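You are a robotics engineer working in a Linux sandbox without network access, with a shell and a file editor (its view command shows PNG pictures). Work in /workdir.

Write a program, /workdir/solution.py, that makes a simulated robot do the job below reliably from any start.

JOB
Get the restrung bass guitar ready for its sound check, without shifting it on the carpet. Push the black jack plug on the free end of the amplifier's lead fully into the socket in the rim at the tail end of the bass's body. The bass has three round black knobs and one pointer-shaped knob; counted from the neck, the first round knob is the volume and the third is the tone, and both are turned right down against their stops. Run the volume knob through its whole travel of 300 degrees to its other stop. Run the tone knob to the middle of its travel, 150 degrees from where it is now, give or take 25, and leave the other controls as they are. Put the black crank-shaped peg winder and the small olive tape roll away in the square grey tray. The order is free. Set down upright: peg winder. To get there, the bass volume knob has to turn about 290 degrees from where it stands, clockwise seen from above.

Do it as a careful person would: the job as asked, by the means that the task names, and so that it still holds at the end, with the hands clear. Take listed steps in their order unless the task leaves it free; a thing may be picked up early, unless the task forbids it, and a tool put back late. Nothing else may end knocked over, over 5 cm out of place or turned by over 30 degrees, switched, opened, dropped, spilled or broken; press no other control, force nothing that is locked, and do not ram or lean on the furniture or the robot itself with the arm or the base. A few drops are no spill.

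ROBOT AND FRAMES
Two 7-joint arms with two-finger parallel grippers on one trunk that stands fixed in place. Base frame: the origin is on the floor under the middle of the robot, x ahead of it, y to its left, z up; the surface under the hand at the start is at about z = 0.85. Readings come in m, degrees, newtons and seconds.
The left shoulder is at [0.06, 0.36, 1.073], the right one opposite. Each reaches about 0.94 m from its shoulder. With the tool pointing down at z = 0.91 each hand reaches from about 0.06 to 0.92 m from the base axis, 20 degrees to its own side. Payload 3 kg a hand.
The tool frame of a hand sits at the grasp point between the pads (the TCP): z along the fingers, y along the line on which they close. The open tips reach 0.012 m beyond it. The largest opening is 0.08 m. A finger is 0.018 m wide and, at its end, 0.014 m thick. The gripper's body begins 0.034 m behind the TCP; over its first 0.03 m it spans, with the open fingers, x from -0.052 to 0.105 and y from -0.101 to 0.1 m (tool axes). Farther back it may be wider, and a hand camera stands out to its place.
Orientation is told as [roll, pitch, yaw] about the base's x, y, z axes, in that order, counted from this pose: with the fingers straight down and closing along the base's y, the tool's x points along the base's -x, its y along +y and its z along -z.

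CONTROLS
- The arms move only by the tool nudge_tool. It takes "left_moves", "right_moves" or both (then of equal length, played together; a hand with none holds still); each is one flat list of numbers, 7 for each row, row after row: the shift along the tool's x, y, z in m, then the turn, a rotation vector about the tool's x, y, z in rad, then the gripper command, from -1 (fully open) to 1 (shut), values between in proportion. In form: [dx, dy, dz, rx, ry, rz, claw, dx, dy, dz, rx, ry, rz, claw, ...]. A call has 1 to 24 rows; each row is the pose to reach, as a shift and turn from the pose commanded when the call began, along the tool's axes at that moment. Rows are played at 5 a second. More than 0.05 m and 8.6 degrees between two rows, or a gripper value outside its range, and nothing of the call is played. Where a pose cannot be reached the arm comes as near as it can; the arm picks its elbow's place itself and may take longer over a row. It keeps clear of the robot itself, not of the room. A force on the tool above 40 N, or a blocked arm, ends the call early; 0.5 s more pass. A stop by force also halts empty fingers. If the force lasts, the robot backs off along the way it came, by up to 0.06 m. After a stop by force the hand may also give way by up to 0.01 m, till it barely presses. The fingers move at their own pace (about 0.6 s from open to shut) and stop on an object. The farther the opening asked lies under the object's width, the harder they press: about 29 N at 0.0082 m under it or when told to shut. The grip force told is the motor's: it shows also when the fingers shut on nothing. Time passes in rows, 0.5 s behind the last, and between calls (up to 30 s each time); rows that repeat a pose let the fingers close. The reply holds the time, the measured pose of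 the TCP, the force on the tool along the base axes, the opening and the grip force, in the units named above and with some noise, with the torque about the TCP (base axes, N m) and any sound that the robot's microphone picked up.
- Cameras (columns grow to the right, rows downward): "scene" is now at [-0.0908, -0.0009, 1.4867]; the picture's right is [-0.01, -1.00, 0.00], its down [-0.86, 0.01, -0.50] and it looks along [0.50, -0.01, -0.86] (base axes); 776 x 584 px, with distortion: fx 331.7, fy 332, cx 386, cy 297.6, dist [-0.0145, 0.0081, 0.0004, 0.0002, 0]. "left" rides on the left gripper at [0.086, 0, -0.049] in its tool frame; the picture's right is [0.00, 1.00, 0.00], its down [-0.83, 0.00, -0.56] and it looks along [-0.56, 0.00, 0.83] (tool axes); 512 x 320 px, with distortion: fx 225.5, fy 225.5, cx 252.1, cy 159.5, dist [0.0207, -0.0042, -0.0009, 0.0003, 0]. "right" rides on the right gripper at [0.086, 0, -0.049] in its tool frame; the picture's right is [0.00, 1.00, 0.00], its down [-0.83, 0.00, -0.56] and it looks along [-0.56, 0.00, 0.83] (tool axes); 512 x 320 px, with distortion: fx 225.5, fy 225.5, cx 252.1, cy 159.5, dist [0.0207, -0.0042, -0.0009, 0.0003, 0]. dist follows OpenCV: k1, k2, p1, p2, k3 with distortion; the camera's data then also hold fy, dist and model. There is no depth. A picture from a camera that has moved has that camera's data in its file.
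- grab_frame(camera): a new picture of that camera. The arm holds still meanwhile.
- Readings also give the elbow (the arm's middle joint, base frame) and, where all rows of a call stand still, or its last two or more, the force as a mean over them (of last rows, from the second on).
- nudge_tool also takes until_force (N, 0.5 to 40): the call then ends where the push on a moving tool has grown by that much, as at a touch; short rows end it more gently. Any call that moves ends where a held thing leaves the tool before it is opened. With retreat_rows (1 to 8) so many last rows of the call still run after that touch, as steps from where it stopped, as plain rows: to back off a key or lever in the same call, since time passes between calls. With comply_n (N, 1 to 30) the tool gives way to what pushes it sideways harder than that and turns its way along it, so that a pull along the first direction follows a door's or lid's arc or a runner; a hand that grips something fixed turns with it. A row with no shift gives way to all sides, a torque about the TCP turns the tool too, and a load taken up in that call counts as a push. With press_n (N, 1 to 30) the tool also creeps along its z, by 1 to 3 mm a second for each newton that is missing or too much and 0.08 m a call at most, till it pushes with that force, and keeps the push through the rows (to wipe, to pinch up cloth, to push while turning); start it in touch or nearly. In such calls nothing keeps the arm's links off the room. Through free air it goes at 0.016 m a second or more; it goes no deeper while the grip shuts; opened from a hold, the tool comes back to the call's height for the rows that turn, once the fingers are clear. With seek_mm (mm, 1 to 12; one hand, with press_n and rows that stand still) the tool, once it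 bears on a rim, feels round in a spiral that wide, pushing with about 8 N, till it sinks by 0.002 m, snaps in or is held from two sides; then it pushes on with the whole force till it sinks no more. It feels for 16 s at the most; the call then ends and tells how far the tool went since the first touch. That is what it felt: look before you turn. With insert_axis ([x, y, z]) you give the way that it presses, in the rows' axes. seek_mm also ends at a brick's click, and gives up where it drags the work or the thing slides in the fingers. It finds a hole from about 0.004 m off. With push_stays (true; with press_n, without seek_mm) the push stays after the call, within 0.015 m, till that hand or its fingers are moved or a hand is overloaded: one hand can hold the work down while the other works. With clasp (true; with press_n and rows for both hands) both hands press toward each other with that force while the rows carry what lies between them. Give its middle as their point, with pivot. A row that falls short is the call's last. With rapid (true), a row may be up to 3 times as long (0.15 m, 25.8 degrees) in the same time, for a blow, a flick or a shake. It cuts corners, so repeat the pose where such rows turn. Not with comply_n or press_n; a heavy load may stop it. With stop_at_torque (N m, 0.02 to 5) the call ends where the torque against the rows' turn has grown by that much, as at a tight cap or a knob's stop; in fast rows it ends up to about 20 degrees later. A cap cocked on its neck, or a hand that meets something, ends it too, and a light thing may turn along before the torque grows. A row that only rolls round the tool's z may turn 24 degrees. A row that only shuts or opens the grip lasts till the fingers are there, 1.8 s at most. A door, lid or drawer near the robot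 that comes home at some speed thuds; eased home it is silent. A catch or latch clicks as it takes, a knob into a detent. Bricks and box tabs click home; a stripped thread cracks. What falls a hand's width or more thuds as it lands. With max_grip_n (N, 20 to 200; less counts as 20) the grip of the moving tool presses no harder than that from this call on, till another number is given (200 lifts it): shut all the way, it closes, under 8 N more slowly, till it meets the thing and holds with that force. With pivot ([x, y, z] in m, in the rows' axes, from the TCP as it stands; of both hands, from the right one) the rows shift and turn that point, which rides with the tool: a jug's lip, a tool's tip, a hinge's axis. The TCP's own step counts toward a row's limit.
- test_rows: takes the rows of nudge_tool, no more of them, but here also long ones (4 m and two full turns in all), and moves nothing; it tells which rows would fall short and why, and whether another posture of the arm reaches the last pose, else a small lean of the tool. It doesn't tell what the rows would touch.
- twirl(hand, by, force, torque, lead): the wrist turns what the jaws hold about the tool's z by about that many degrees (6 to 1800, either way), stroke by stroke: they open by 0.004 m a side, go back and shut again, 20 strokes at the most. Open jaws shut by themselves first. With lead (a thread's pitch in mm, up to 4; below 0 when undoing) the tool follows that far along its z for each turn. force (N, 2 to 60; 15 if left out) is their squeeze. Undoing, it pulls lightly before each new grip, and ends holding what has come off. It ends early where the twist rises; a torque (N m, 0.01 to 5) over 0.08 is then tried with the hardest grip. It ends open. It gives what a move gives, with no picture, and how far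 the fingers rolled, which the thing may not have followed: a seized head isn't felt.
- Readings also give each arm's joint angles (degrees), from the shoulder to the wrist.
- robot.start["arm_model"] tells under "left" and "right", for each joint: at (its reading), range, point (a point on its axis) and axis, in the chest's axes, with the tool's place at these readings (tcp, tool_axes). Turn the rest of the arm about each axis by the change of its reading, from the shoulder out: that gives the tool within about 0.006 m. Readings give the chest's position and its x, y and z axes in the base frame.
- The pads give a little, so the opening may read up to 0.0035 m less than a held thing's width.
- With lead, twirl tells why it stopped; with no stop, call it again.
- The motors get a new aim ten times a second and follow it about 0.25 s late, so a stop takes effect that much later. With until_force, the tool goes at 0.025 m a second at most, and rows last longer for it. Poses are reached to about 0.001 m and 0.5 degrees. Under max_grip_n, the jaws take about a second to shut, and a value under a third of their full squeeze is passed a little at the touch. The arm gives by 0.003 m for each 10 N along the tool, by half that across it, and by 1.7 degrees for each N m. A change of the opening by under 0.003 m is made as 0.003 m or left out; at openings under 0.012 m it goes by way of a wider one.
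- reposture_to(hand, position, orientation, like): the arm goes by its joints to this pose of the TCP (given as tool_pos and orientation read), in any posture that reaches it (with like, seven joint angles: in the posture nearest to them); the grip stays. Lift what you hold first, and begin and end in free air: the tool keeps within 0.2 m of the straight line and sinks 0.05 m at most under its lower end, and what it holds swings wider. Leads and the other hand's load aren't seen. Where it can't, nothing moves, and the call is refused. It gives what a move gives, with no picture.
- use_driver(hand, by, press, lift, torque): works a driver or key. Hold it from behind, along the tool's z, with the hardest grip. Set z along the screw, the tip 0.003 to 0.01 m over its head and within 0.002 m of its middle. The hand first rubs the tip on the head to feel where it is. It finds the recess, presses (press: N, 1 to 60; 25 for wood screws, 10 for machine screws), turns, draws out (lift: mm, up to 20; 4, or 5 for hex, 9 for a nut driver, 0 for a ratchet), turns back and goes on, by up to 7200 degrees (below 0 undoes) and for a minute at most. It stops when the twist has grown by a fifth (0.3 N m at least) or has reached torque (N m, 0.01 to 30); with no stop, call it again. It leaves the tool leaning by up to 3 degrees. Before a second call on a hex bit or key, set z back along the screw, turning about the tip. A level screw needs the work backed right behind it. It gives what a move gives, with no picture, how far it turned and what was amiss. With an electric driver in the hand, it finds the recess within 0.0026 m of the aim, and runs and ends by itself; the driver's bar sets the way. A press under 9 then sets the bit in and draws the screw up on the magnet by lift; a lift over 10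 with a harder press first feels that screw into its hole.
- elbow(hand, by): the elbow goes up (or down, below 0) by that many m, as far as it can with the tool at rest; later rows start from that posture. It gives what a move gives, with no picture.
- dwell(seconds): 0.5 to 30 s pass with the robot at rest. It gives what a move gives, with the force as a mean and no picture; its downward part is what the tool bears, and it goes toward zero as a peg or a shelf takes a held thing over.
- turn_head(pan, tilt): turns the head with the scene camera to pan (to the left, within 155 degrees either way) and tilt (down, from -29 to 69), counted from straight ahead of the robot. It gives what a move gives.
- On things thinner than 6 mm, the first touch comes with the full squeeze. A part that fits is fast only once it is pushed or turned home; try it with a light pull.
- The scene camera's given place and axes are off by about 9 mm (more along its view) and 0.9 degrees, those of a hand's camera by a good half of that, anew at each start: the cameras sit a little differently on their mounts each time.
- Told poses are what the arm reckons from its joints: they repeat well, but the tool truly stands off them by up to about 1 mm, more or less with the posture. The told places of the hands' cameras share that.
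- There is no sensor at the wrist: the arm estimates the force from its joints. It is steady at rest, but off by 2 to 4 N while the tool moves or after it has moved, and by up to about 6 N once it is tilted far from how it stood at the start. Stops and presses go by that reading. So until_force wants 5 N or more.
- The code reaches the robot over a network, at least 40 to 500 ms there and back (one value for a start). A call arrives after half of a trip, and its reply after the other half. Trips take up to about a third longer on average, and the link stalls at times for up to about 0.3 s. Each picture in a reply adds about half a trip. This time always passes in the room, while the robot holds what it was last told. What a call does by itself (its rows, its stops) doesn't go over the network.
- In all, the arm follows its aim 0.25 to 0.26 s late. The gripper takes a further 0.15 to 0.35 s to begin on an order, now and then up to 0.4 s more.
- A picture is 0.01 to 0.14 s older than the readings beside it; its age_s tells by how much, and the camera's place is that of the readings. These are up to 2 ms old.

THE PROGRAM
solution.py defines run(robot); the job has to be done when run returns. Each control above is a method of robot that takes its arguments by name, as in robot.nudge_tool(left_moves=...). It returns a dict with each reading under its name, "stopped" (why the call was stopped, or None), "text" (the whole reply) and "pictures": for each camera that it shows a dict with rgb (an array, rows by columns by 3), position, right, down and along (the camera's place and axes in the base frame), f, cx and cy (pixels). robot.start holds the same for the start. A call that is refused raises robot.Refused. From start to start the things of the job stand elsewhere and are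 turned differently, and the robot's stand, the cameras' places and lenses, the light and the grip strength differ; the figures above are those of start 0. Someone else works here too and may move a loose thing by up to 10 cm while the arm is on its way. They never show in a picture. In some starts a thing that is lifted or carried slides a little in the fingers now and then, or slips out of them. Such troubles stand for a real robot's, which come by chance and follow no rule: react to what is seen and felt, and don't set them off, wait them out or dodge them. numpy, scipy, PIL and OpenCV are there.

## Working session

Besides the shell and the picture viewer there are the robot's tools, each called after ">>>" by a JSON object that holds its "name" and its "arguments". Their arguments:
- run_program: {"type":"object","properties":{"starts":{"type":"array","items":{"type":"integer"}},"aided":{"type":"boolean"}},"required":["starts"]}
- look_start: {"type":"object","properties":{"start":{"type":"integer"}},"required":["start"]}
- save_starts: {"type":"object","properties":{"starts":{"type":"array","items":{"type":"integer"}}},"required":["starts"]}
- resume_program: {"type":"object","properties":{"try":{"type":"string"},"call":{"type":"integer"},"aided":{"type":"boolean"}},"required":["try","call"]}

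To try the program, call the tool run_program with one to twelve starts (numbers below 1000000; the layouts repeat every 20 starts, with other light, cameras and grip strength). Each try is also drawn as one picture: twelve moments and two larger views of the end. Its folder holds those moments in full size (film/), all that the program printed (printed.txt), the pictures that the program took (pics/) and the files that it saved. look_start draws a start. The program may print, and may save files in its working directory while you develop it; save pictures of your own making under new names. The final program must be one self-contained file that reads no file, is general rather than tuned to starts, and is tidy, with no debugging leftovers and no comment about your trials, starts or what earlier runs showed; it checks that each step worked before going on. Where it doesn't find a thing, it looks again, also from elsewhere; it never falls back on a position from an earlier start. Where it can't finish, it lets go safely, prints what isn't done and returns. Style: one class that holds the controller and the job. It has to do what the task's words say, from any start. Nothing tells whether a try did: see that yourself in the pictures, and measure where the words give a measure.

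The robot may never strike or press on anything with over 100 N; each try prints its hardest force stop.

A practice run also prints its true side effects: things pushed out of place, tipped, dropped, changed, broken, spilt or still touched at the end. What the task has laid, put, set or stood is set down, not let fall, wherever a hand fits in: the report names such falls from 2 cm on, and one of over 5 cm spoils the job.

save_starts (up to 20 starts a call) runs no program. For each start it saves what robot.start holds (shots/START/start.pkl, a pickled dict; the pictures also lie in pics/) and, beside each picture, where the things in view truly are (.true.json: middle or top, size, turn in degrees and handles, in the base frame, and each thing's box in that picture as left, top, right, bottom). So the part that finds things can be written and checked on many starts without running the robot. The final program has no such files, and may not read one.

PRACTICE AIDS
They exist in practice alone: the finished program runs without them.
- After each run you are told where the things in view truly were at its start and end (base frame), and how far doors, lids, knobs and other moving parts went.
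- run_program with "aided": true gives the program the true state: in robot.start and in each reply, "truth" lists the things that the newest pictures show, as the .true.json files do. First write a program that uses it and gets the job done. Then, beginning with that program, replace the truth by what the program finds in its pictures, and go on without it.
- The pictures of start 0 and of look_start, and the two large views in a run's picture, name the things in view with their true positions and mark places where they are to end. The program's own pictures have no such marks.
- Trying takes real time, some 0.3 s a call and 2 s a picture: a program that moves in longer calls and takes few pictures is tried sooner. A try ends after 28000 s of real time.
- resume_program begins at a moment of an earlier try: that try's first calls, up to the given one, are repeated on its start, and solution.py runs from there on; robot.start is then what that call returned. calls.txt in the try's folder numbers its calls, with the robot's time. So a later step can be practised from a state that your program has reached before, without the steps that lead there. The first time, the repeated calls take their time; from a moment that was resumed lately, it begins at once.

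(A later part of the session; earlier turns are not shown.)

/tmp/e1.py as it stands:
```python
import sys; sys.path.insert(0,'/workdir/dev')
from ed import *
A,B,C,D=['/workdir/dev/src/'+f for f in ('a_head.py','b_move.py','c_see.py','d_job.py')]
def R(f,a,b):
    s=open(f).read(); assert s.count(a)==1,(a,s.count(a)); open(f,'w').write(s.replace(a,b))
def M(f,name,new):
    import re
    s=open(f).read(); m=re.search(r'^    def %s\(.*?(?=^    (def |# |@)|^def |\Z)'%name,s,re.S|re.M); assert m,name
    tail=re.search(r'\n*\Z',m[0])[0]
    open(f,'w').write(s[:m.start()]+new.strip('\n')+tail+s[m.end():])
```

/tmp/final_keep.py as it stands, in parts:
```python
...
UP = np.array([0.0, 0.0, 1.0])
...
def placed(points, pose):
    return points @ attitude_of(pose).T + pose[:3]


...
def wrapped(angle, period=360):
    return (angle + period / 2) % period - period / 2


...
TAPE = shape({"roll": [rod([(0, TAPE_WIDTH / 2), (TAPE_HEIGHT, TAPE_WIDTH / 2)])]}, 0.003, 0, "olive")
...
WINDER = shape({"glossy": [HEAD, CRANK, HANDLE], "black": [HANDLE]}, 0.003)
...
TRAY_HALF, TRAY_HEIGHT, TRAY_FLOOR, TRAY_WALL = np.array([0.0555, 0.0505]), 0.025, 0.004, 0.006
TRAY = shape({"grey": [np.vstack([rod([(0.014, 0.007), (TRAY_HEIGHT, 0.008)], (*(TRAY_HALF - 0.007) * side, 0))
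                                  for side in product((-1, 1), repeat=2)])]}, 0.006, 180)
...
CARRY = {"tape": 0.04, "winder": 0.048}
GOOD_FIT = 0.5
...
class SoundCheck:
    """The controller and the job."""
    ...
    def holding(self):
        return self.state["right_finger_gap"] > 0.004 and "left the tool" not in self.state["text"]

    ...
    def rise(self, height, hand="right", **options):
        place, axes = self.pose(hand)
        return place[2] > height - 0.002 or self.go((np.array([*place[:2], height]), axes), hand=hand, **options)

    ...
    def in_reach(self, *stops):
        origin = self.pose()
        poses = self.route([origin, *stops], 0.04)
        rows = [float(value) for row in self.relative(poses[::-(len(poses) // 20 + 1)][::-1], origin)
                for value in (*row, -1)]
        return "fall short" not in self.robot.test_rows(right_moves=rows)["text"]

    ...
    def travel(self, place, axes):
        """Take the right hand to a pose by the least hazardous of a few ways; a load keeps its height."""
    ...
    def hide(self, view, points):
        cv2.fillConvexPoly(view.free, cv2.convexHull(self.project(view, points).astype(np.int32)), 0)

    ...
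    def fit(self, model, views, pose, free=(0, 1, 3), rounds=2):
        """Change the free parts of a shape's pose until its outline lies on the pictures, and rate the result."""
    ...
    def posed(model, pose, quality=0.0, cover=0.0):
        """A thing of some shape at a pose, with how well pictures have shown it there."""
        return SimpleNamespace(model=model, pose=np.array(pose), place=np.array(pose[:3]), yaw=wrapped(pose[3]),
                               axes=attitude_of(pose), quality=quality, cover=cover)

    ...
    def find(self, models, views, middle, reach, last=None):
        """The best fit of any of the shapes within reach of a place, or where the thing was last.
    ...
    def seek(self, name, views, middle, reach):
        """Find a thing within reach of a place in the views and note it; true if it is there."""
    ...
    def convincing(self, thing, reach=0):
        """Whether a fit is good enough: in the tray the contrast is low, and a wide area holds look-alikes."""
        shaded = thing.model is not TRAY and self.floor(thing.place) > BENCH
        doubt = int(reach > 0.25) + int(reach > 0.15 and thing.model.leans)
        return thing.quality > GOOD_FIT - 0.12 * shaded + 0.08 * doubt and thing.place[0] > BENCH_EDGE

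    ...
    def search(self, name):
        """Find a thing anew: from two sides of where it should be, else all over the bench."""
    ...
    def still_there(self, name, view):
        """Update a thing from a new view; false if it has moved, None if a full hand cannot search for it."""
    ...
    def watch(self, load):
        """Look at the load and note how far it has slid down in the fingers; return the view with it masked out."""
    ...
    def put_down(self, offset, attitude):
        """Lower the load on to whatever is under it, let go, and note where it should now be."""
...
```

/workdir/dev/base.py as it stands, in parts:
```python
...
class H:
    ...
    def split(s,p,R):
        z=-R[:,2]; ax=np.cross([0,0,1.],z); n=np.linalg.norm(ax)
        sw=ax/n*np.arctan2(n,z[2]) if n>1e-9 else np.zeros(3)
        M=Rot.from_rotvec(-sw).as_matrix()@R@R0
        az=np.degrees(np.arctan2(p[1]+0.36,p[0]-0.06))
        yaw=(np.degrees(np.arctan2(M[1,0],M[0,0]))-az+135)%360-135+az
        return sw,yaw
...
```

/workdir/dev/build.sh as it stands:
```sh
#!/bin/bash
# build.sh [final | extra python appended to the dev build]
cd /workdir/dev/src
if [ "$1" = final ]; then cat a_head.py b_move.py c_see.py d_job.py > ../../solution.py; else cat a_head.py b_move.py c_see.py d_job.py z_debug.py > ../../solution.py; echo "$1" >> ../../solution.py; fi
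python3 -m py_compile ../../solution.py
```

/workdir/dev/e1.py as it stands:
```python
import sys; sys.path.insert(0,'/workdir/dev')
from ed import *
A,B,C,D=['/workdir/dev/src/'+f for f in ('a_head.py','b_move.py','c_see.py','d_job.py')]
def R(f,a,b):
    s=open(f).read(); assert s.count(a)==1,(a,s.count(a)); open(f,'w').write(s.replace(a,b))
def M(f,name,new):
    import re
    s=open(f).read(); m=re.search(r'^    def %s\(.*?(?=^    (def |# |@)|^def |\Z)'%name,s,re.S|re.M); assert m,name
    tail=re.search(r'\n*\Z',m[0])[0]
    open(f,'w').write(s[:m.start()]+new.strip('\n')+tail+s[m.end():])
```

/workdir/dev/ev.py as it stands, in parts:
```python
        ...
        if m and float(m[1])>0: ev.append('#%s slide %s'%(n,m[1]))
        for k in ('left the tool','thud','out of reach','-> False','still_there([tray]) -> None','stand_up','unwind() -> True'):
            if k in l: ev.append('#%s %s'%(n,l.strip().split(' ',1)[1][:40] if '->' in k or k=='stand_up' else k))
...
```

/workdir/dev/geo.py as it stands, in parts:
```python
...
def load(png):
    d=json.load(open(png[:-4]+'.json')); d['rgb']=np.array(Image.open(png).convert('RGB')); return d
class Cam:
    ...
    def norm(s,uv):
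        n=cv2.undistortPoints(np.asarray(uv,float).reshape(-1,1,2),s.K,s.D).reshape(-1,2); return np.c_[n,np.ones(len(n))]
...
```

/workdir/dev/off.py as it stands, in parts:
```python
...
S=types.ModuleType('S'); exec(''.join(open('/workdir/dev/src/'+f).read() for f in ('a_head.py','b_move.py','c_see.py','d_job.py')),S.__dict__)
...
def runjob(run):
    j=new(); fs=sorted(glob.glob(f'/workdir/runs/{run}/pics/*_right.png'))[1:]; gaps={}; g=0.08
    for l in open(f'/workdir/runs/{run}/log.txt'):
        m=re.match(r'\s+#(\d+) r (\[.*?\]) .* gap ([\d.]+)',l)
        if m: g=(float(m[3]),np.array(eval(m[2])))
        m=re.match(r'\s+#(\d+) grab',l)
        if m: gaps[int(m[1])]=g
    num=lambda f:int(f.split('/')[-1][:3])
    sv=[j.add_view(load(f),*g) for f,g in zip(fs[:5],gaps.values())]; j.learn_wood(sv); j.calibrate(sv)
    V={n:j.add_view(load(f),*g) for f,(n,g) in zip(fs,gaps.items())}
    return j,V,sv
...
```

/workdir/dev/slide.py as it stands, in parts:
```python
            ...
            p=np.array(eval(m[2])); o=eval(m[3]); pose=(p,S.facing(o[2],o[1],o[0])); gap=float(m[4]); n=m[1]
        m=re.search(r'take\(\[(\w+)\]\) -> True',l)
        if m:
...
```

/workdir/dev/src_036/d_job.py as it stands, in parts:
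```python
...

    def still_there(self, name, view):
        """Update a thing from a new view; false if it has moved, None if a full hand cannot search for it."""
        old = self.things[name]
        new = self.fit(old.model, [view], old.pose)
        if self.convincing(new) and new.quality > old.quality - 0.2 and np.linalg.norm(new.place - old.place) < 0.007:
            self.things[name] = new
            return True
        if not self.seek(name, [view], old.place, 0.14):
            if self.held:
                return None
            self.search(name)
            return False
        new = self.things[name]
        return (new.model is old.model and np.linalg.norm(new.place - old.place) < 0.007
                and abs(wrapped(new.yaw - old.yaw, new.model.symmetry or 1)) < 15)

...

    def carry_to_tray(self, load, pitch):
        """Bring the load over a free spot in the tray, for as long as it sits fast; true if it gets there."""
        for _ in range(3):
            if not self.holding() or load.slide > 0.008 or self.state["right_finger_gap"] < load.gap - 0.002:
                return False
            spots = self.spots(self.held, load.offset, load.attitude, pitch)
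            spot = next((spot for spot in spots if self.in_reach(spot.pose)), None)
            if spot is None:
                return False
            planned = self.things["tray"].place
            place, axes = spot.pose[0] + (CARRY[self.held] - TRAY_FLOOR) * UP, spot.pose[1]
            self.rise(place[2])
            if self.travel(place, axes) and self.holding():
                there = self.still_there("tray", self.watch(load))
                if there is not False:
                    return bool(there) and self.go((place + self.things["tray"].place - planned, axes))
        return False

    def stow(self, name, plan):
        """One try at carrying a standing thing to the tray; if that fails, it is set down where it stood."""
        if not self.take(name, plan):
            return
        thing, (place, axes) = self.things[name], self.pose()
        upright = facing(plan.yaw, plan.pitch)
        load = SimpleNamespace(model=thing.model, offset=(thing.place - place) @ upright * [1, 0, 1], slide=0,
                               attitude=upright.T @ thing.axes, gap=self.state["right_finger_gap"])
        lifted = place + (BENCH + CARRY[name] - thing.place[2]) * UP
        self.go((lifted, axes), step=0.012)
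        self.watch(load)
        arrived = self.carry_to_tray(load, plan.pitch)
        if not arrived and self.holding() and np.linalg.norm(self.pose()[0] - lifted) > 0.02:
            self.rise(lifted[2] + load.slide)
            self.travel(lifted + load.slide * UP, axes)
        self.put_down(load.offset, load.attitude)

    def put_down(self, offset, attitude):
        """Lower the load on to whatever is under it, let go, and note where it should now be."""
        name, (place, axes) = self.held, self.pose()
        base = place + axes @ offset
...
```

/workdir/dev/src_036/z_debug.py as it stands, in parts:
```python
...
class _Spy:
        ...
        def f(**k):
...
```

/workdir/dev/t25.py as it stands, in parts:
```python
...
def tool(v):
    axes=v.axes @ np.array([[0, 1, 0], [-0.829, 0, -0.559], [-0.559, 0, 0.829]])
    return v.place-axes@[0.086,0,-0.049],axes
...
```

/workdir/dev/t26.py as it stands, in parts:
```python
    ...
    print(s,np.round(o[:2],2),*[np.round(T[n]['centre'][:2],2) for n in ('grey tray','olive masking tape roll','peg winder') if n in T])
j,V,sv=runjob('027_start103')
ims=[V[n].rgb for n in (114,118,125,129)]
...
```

```bash
cd /workdir/dev; cat > t36.py <<'E'
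from off import *
import ast
from multiprocessing import Pool
def work(f):
    run=f.split('/')[3]; L=open(f).read().split('\n'); out=[]; seeks=[]
    try: j,V,sv=runjob(run)
    except Exception as e: return [],[]
    first=None; last=None; held=None
    for i,l in enumerate(L):
        m=re.match(r'\s+#(\d+) grab',l)
        if m: last=int(m[1])
        m=re.search(r'take\(\[(\w+)\]\) -> True',l)
        if m: held=m[1]
        m=re.search(r'(seek|still_there)\(\[tray\]\) -> (\w+)',l)
        if not m: continue
        t=re.search(r'\[([-\d.]+), ([-\d.]+), [\d.]+\] (-?\d+) q([\d.]+)',L[i+1])
        if not t: continue
        pose=np.array([float(t[1]),float(t[2]),0.85,int(t[3])])
        if first is None:
            j.seek('tray',sv,pose[:3],0.03); first=j.things['tray']; f0=pose; continue
        if m[1]=='seek':
            if 'still_there([tray' not in L[i+2]: seeks.append((run,np.linalg.norm(pose[:2]-f0[:2])*1000,(pose[3]-f0[3]+90)%180-90))
            continue
        v=V[last]; ax=v.axes@np.array([[0, 1, 0], [-0.829, 0, -0.559], [-0.559, 0, 0.829]])
        if held=='tape': j.hide(v,np.vstack(S.TAPE.parts)*1.15+v.tool-[0,0,0.018])
        elif held=='winder':
            k=j.find([S.WINDER],[v],(*v.tool[:2],v.tool[2]-0.06),0.006); j.hide(v,S.placed(np.vstack(S.WINDER.parts)*1.15,k.pose))
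        r=[]
        for d,a in [(0,0)]+[(d,a) for d in (0.02,0.035,0.06,0.1) for a in (0,90,180,270)]:
            p=first.pose+[d*np.cos(np.radians(a)),d*np.sin(np.radians(a)),0,0,0,0]
            s=j.fit(S.TRAY,[v],p); r.append((d,s.quality,np.linalg.norm(s.place-p[:3])*1000,abs(s.pose[3]-p[3])))
        out.append((run,last,held,r))
    return out,seeks
fs=[f for f in sorted(glob.glob('/workdir/runs/0[0-9][0-9]_*/log.txt')) if f.split('/')[3][:3] in ('013','016','023','027','030','035','038') and '027_start103' not in f]
res=Pool(6).map(work,fs); out=sum((r[0] for r in res),[]); seeks=sum((r[1] for r in res),[])
a=np.array([o[3][0] for o in out]); print(len(out),'true: q min',np.sort(a[:,1])[:6].round(2),'dist max',np.sort(a[:,2])[-6:].round(1),'yaw max',np.sort(a[:,3])[-4:].round(1))
b=np.array([x for o in out for x in o[3][1:]])
for d in (0.02,0.035,0.06,0.1):
    c=b[b[:,0]==d]; print(d,len(c),[int(((c[:,1]>q)&(c[:,2]<12)&(c[:,3]<10)).sum()) for q in (0.3,0.35,0.4,0.5)])
print('seeks',len(seeks),[(s[0],round(s[1],1),s[2]) for s in seeks if s[1]>2.5 or abs(s[2])>3])
E
nproc; time python3 t36.py
```

```text
2
71 true: q min [0.58 0.58 0.66 0.68 0.68 0.69] dist max [6.  6.1 7.  7.5 7.5 7.5] yaw max [1.  1.1 1.1 1.1]
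0.02 284 [2, 2, 2, 2]
0.035 284 [5, 5, 5, 3]
0.06 284 [0, 0, 0, 0]
0.1 284 [0, 0, 0, 0]
seeks 64 []
real	0m46.106s
user	1m27.615s
sys	0m1.585s
```

```bash
cd /workdir/dev; cat > /tmp/p.py <<'E'
from e1 import *
M(D,'still_there','''
    def still_there(self, name, view):
        """Update a thing from a new view; false if it has moved."""
        old = self.things[name]
        new = self.fit(old.model, [view], old.pose)
        if self.convincing(new) and new.quality > old.quality - 0.2 and np.linalg.norm(new.place - old.place) < 0.007:
            self.things[name] = new
            return True
        if not self.seek(name, [view], old.place, 0.14):
            self.search(name)
            return False
        new = self.things[name]
        return (new.model is old.model and np.linalg.norm(new.place - old.place) < 0.007
                and abs(wrapped(new.yaw - old.yaw, new.model.symmetry or 1)) < 15)
''')
M(D,'carry_to_tray','''
    def carry_to_tray(self, load, pitch):
        """Bring the load over a free spot in the tray if it sits fast; true if it gets there and sees the tray."""
        if not self.holding() or load.slide > 0.008 or self.state["right_finger_gap"] < load.gap - 0.002:
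            return False
        spots = self.spots(self.held, load.offset, load.attitude, pitch)
        spot = next((spot for spot in spots if self.in_reach(spot.pose)), None)
        if spot is None:
            return False
        place, axes = spot.pose[0] + (CARRY[self.held] - TRAY_FLOOR) * UP, spot.pose[1]
        self.rise(place[2])
        if not (self.travel(place, axes) and self.holding()):
            return False
        tray = self.things["tray"]
        seen = self.fit(TRAY, [self.watch(load)], tray.pose)
        return (seen.quality > GOOD_FIT - 0.1 and np.linalg.norm(seen.place - tray.place) < 0.011
                and abs(wrapped(seen.yaw - tray.yaw)) < 5)
''')
R(D,'''        self.put_down(load.offset, load.attitude)

''','''        self.put_down(load.offset, load.attitude)
        if not arrived:
            self.search("tray")

''')
E
PYTHONPATH=. python3 /tmp/p.py; grep -n " is not \| is " src/[bcd]*.py | grep -v '"""' | cut -c1-150; cat drop.txt; echo; cat drop2.txt
```

```text
src/b_move.py:72:        about = turned(heading(place - SHOULDER["right"]) * UP)[:, 1] if about is None else about
src/b_move.py:73:        pivot = place if pivot is None else pivot
src/c_see.py:50:        if view.grain is None:
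src/c_see.py:67:        The camera rides on the tool, so any part of its told offset that does not turn with the tool is an error.
src/c_see.py:128:        # Glossy black plastic is dark or glints on the wood; in the tray only its hue tells it from the shade.
src/c_see.py:217:        patches = [entry for entry in patches if entry[2] is not None]
src/c_see.py:263:                if parts is model.parts:
src/c_see.py:270:        A shape that may lean on something is free to tilt, given more than one view.
src/d_job.py:38:        shaded = thing.model is not TRAY and self.floor(thing.place) > BENCH
src/d_job.py:49:            if self.wood is None:
src/d_job.py:69:            raise RuntimeError(f"the {name} is not to be seen")
src/d_job.py:82:        return (new.model is old.model and np.linalg.norm(new.place - old.place) < 0.007
src/d_job.py:100:        return thing.model is SHAPES[name][0] and self.room_in_tray(foot[None]) > 0.003
src/d_job.py:138:        shared = other is not None and self.room_in_tray(other.place[None]) > 0
src/d_job.py:212:        if spot is None:
src/d_job.py:278:        if plan is None:
src/d_job.py:312:            if self.things["winder"].model is not WINDER:
src/d_job.py:321:            if plan is None:
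src/d_job.py:380:        The last degrees before a stop go slowly, and a stop that is felt too early is tried again.
src/d_job.py:421:        raise RuntimeError(f"the volume is turned by {volume} degrees and the tone by {tone}")
src/d_job.py:461:        raise RuntimeError("the socket is not to be seen")
src/d_job.py:546:            if tip is None:
src/d_job.py:556:        raise RuntimeError("the plug is not home in the socket")

SoundCheck.set_knobs=lambda s:None
SoundCheck.plug_in=lambda s:None
_take=SoundCheck.take; DONE=set()
def tk(s,name,plan):
    r=_take(s,name,plan)
    if r and name not in DONE:
        DONE.add(name); p,a=s.pose()
        s.go((p+0.035*UP,a@turned([0,25 if name=='winder' else 40,0])),step=0.02); s.grip(0.04); s.grip(0)
        LOG.write('DROPPED %s\n'%name)
    return r
SoundCheck.take=tk

SoundCheck.set_knobs=lambda s:None
SoundCheck.plug_in=lambda s:None
_st=SoundCheck.still_there; DONE=set()
def st(s,name,view):
    r=_st(s,name,view)
    if name=='tray' and s.held=='winder' and not DONE:
        DONE.add(1); p,a=s.pose()
        s.go((p-0.01*UP,a@turned([0,22,0])),step=0.02); s.grip(0.04); s.grip(0)
        LOG.write('DROPPED winder\n'); return False
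    return r
SoundCheck.still_there=st
```

```bash
cd /workdir/dev; cat > trayf.txt <<'E'
SoundCheck.set_knobs=lambda s:None
SoundCheck.plug_in=lambda s:None
_take=SoundCheck.take; DONE=set()
def tk(s,name,plan):
    r=_take(s,name,plan)
    if r and name not in DONE and s.robot.start['right_tool_pos'] and FAKE(s):
        DONE.add(name); t=s.things['tray']
        s.things['tray']=s.posed(TRAY,t.pose+([0.03,0.02,0,0,0,0] if name=='tape' else [0,-0.05,0,0,0,0]),t.quality)
        LOG.write('FAKED tray\n')
    return r
FAKE=lambda s: abs(s.things['tray'].place[0]-0.464)>0.01
SoundCheck.take=tk
E
./build.sh "$(cat trayf.txt)"
```

```text
(no output)
```

>>> {"name": "run_program", "arguments": {"starts": [138,131], "aided": true}}

```text
start 138: the program ran to its end; ended at 85 s after 54 calls; force stops 0; side effects: none; picture: runs/039_start138/film.png
truly, at the start (base frame, m): black jack plug middle [0.583, -0.4, 0.856], turned -90.0 degrees; bass guitar middle [0.567, 0.244, 0.911], turned 38.0 degrees; bass volume knob middle [0.675, -0.102, 0.904], turned to 0.0 degrees (shut 0.0, open 300.0); bass tone knob middle [0.684, -0.187, 0.898], turned to 0.0 degrees (shut 0.0, open 300.0); peg winder middle [0.618, -0.671, 0.887], turned -109.0 degrees; grey tray top [0.464, -0.646, 0.854], turned -6.0 degrees; olive masking tape roll middle [0.767, -0.668, 0.859], turned 128.0 degrees; grey tray middle [0.464, -0.646, 0.862], turned -6.0 degrees; silver jack plug middle [0.808, -0.576, 1.053], turned -90.0 degrees; pot nut spanner middle [0.58, -0.575, 0.851], turned -88.0 degrees; instrument lead middle [0.654, -0.419, 0.886]; amplifier volume knob middle [0.82, -0.622, 1.053], turned to 0.0 degrees (shut 0.0, open 300.0); orange guitar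 pick middle [0.628, -0.565, 0.851], turned -122.0 degrees; white guitar pick middle [0.628, -0.605, 0.851], turned -86.0 degrees
truly, at the end (base frame, m): black jack plug middle [0.583, -0.4, 0.856], turned -90.0 degrees; bass guitar middle [0.567, 0.244, 0.911], turned 38.0 degrees; bass volume knob middle [0.675, -0.102, 0.904], turned to 0.0 degrees (shut 0.0, open 300.0); bass tone knob middle [0.684, -0.187, 0.898], turned to 0.0 degrees (shut 0.0, open 300.0); peg winder middle [0.479, -0.651, 0.891], turned -111.0 degrees; grey tray top [0.464, -0.646, 0.854], turned -6.0 degrees; olive masking tape roll middle [0.437, -0.643, 0.863], turned 106.0 degrees; grey tray middle [0.464, -0.646, 0.862], turned -6.0 degrees; pot nut spanner middle [0.58, -0.575, 0.851], turned -88.0 degrees; white guitar pick middle [0.628, -0.605, 0.851], turned -86.0 degrees; orange guitar pick middle [0.628, -0.565, 0.851], turned -122.0 degrees; silver jack plug middle [0.808, -0.576, 1.053], turned -90.0 degrees; amplifier volume knob middle [0.82, -0.622, 1.053], turned to 0.0 degrees (shut 0.0, open 300.0); soldering jig middle [0.64, -0.88, 0.864], turned -75.0 degrees; instrument lead middle [0.654, -0.419, 0.886]; yoghurt cup middle [0.47, 0.35, 0.877], turned -90.0 degrees
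truly, parts that move: bass volume knob turns from 0 (shut) to 300 (open) degrees: 0 at the start, 0 to 0 on the way, 0 at the end; bass tone knob turns from 0 (shut) to 300 (open) degrees: 0 at the start, 0 to 0 on the way, 0 at the end; amplifier volume knob turns from 0 (shut) to 300 (open) degrees: 0 at the start, 0 to 0 on the way, 0 at the end; amplifier power switch turns from -22 (shut) to 22 (open) degrees: -22 at the start, -22 to -22 on the way, -22 at the end; filter pointer knob turns from 0 (shut) to 150 (open) degrees: 135 at the start, 135 to 135 on the way, 135 at the end; bass boost knob turns from 0 (shut) to 300 (open) degrees: 20 at the start, 20 to 20 on the way, 20 at the end

start 131: the program ran to its end; ended at 153 s after 105 calls; force stops 0; side effects: none; picture: runs/039_start131/film.png
truly, at the start (base frame, m): black jack plug middle [0.583, -0.4, 0.856], turned -90.0 degrees; bass guitar middle [0.566, 0.244, 0.911], turned 38.0 degrees; bass volume knob middle [0.675, -0.101, 0.904], turned to 0.0 degrees (shut 0.0, open 300.0); bass tone knob middle [0.684, -0.187, 0.898], turned to 0.0 degrees (shut 0.0, open 300.0); peg winder middle [0.374, -0.674, 0.887], turned -13.0 degrees; grey tray top [0.416, -0.532, 0.854], turned 92.0 degrees; olive masking tape roll middle [0.445, -0.743, 0.859], turned 46.0 degrees; pickup selector switch middle [0.508, 0.132, 0.927], turned to 0.0 degrees (shut -22.0, open 22.0); grey tray middle [0.416, -0.532, 0.862], turned 92.0 degrees; bass boost knob middle [0.684, -0.144, 0.901], turned to 20.0 degrees (shut 0.0, open 300.0); filter pointer knob middle [0.668, -0.225, 0.894], turned to 135.0 degrees (shut 0.0, open 150.0)
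truly, at the end (base frame, m): black jack plug middle [0.583, -0.4, 0.856], turned -90.0 degrees; bass guitar middle [0.566, 0.244, 0.911], turned 38.0 degrees; bass volume knob middle [0.675, -0.101, 0.904], turned to 0.0 degrees (shut 0.0, open 300.0); bass tone knob middle [0.684, -0.187, 0.898], turned to 0.0 degrees (shut 0.0, open 300.0); peg winder middle [0.434, -0.517, 0.891], turned -72.0 degrees; grey tray top [0.416, -0.532, 0.854], turned 92.0 degrees; olive masking tape roll middle [0.417, -0.557, 0.863], turned 46.0 degrees; grey tray middle [0.416, -0.532, 0.862], turned 92.0 degrees; pot nut spanner middle [0.58, -0.575, 0.851], turned -88.0 degrees; orange guitar pick middle [0.628, -0.565, 0.851], turned -121.0 degrees; white guitar pick middle [0.628, -0.605, 0.851], turned -85.0 degrees; instrument lead middle [0.654, -0.419, 0.886]; silver jack plug middle [0.808, -0.576, 1.053], turned -90.0 degrees; amplifier volume knob middle [0.82, -0.622, 1.053], turned to 0.0 degrees (shut 0.0, open 300.0); pickup selector switch middle [0.508, 0.132, 0.927], turned to 0.0 degrees (shut -22.0, open 22.0); yoghurt cup middle [0.47, 0.35, 0.877], turned -90.0 degrees
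truly, parts that move: bass volume knob turns from 0 (shut) to 300 (open) degrees: 0 at the start, 0 to 0 on the way, 0 at the end; bass tone knob turns from 0 (shut) to 300 (open) degrees: 0 at the start, 0 to 0 on the way, 0 at the end; pickup selector switch turns from -22 (shut) to 22 (open) degrees: 0 at the start, 0 to 0 on the way, 0 at the end; bass boost knob turns from 0 (shut) to 300 (open) degrees: 20 at the start, 20 to 20 on the way, 20 at the end; filter pointer knob turns from 0 (shut) to 150 (open) degrees: 135 at the start, 135 to 135 on the way, 135 at the end; amplifier volume knob turns from 0 (shut) to 300 (open) degrees: 0 at the start, 0 to 0 on the way, 0 at the end; amplifier power switch turns from -22 (shut) to 22 (open) degrees: -22 at the start, -22 to -22 on the way, -22 at the end
```

```bash
cd /workdir/dev; for s in 138 131; do d=$(ls -d ../runs/*_start$s | tail -1); echo $d; grep -E "FAKED|carry_to_tray|take\(|search\(|slide 0.0*[1-9]|END" $d/log.txt | cut -c1-100 | tr '\n' ';' | tr -s ' '; echo; cat $d/printed.txt; done
```

```text
../runs/039_start138
 34.3 take([tape]) -> True; 41.5 carry_to_tray() -> True; 53.4 search([tape]) -> None; 65.0 take([winder]) -> True; 69.1 carry_to_tray() -> True; 80.7 search([winder]) -> None;END 84.6;
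../runs/039_start131
 33.9 take([tape]) -> True;FAKED tray; 38.5 carry_to_tray() -> False; 53.4 search([tray]) -> None; 58.7 search([tape]) -> None; 66.3 take([tape]) -> True; 71.3 carry_to_tray() -> True; 82.0 search([tape]) -> None; 92.0 take([winder]) -> True;FAKED tray; 95.8 carry_to_tray() -> False; 119.8 search([tray]) -> None; 124.0 search([winder]) -> None; 134.4 take([winder]) -> True; 138.5 carry_to_tray() -> True; 149.4 search([winder]) -> None;END 152.9;
```

```bash
cd /workdir/dev; ./build.sh
```

```text
(no output)
```

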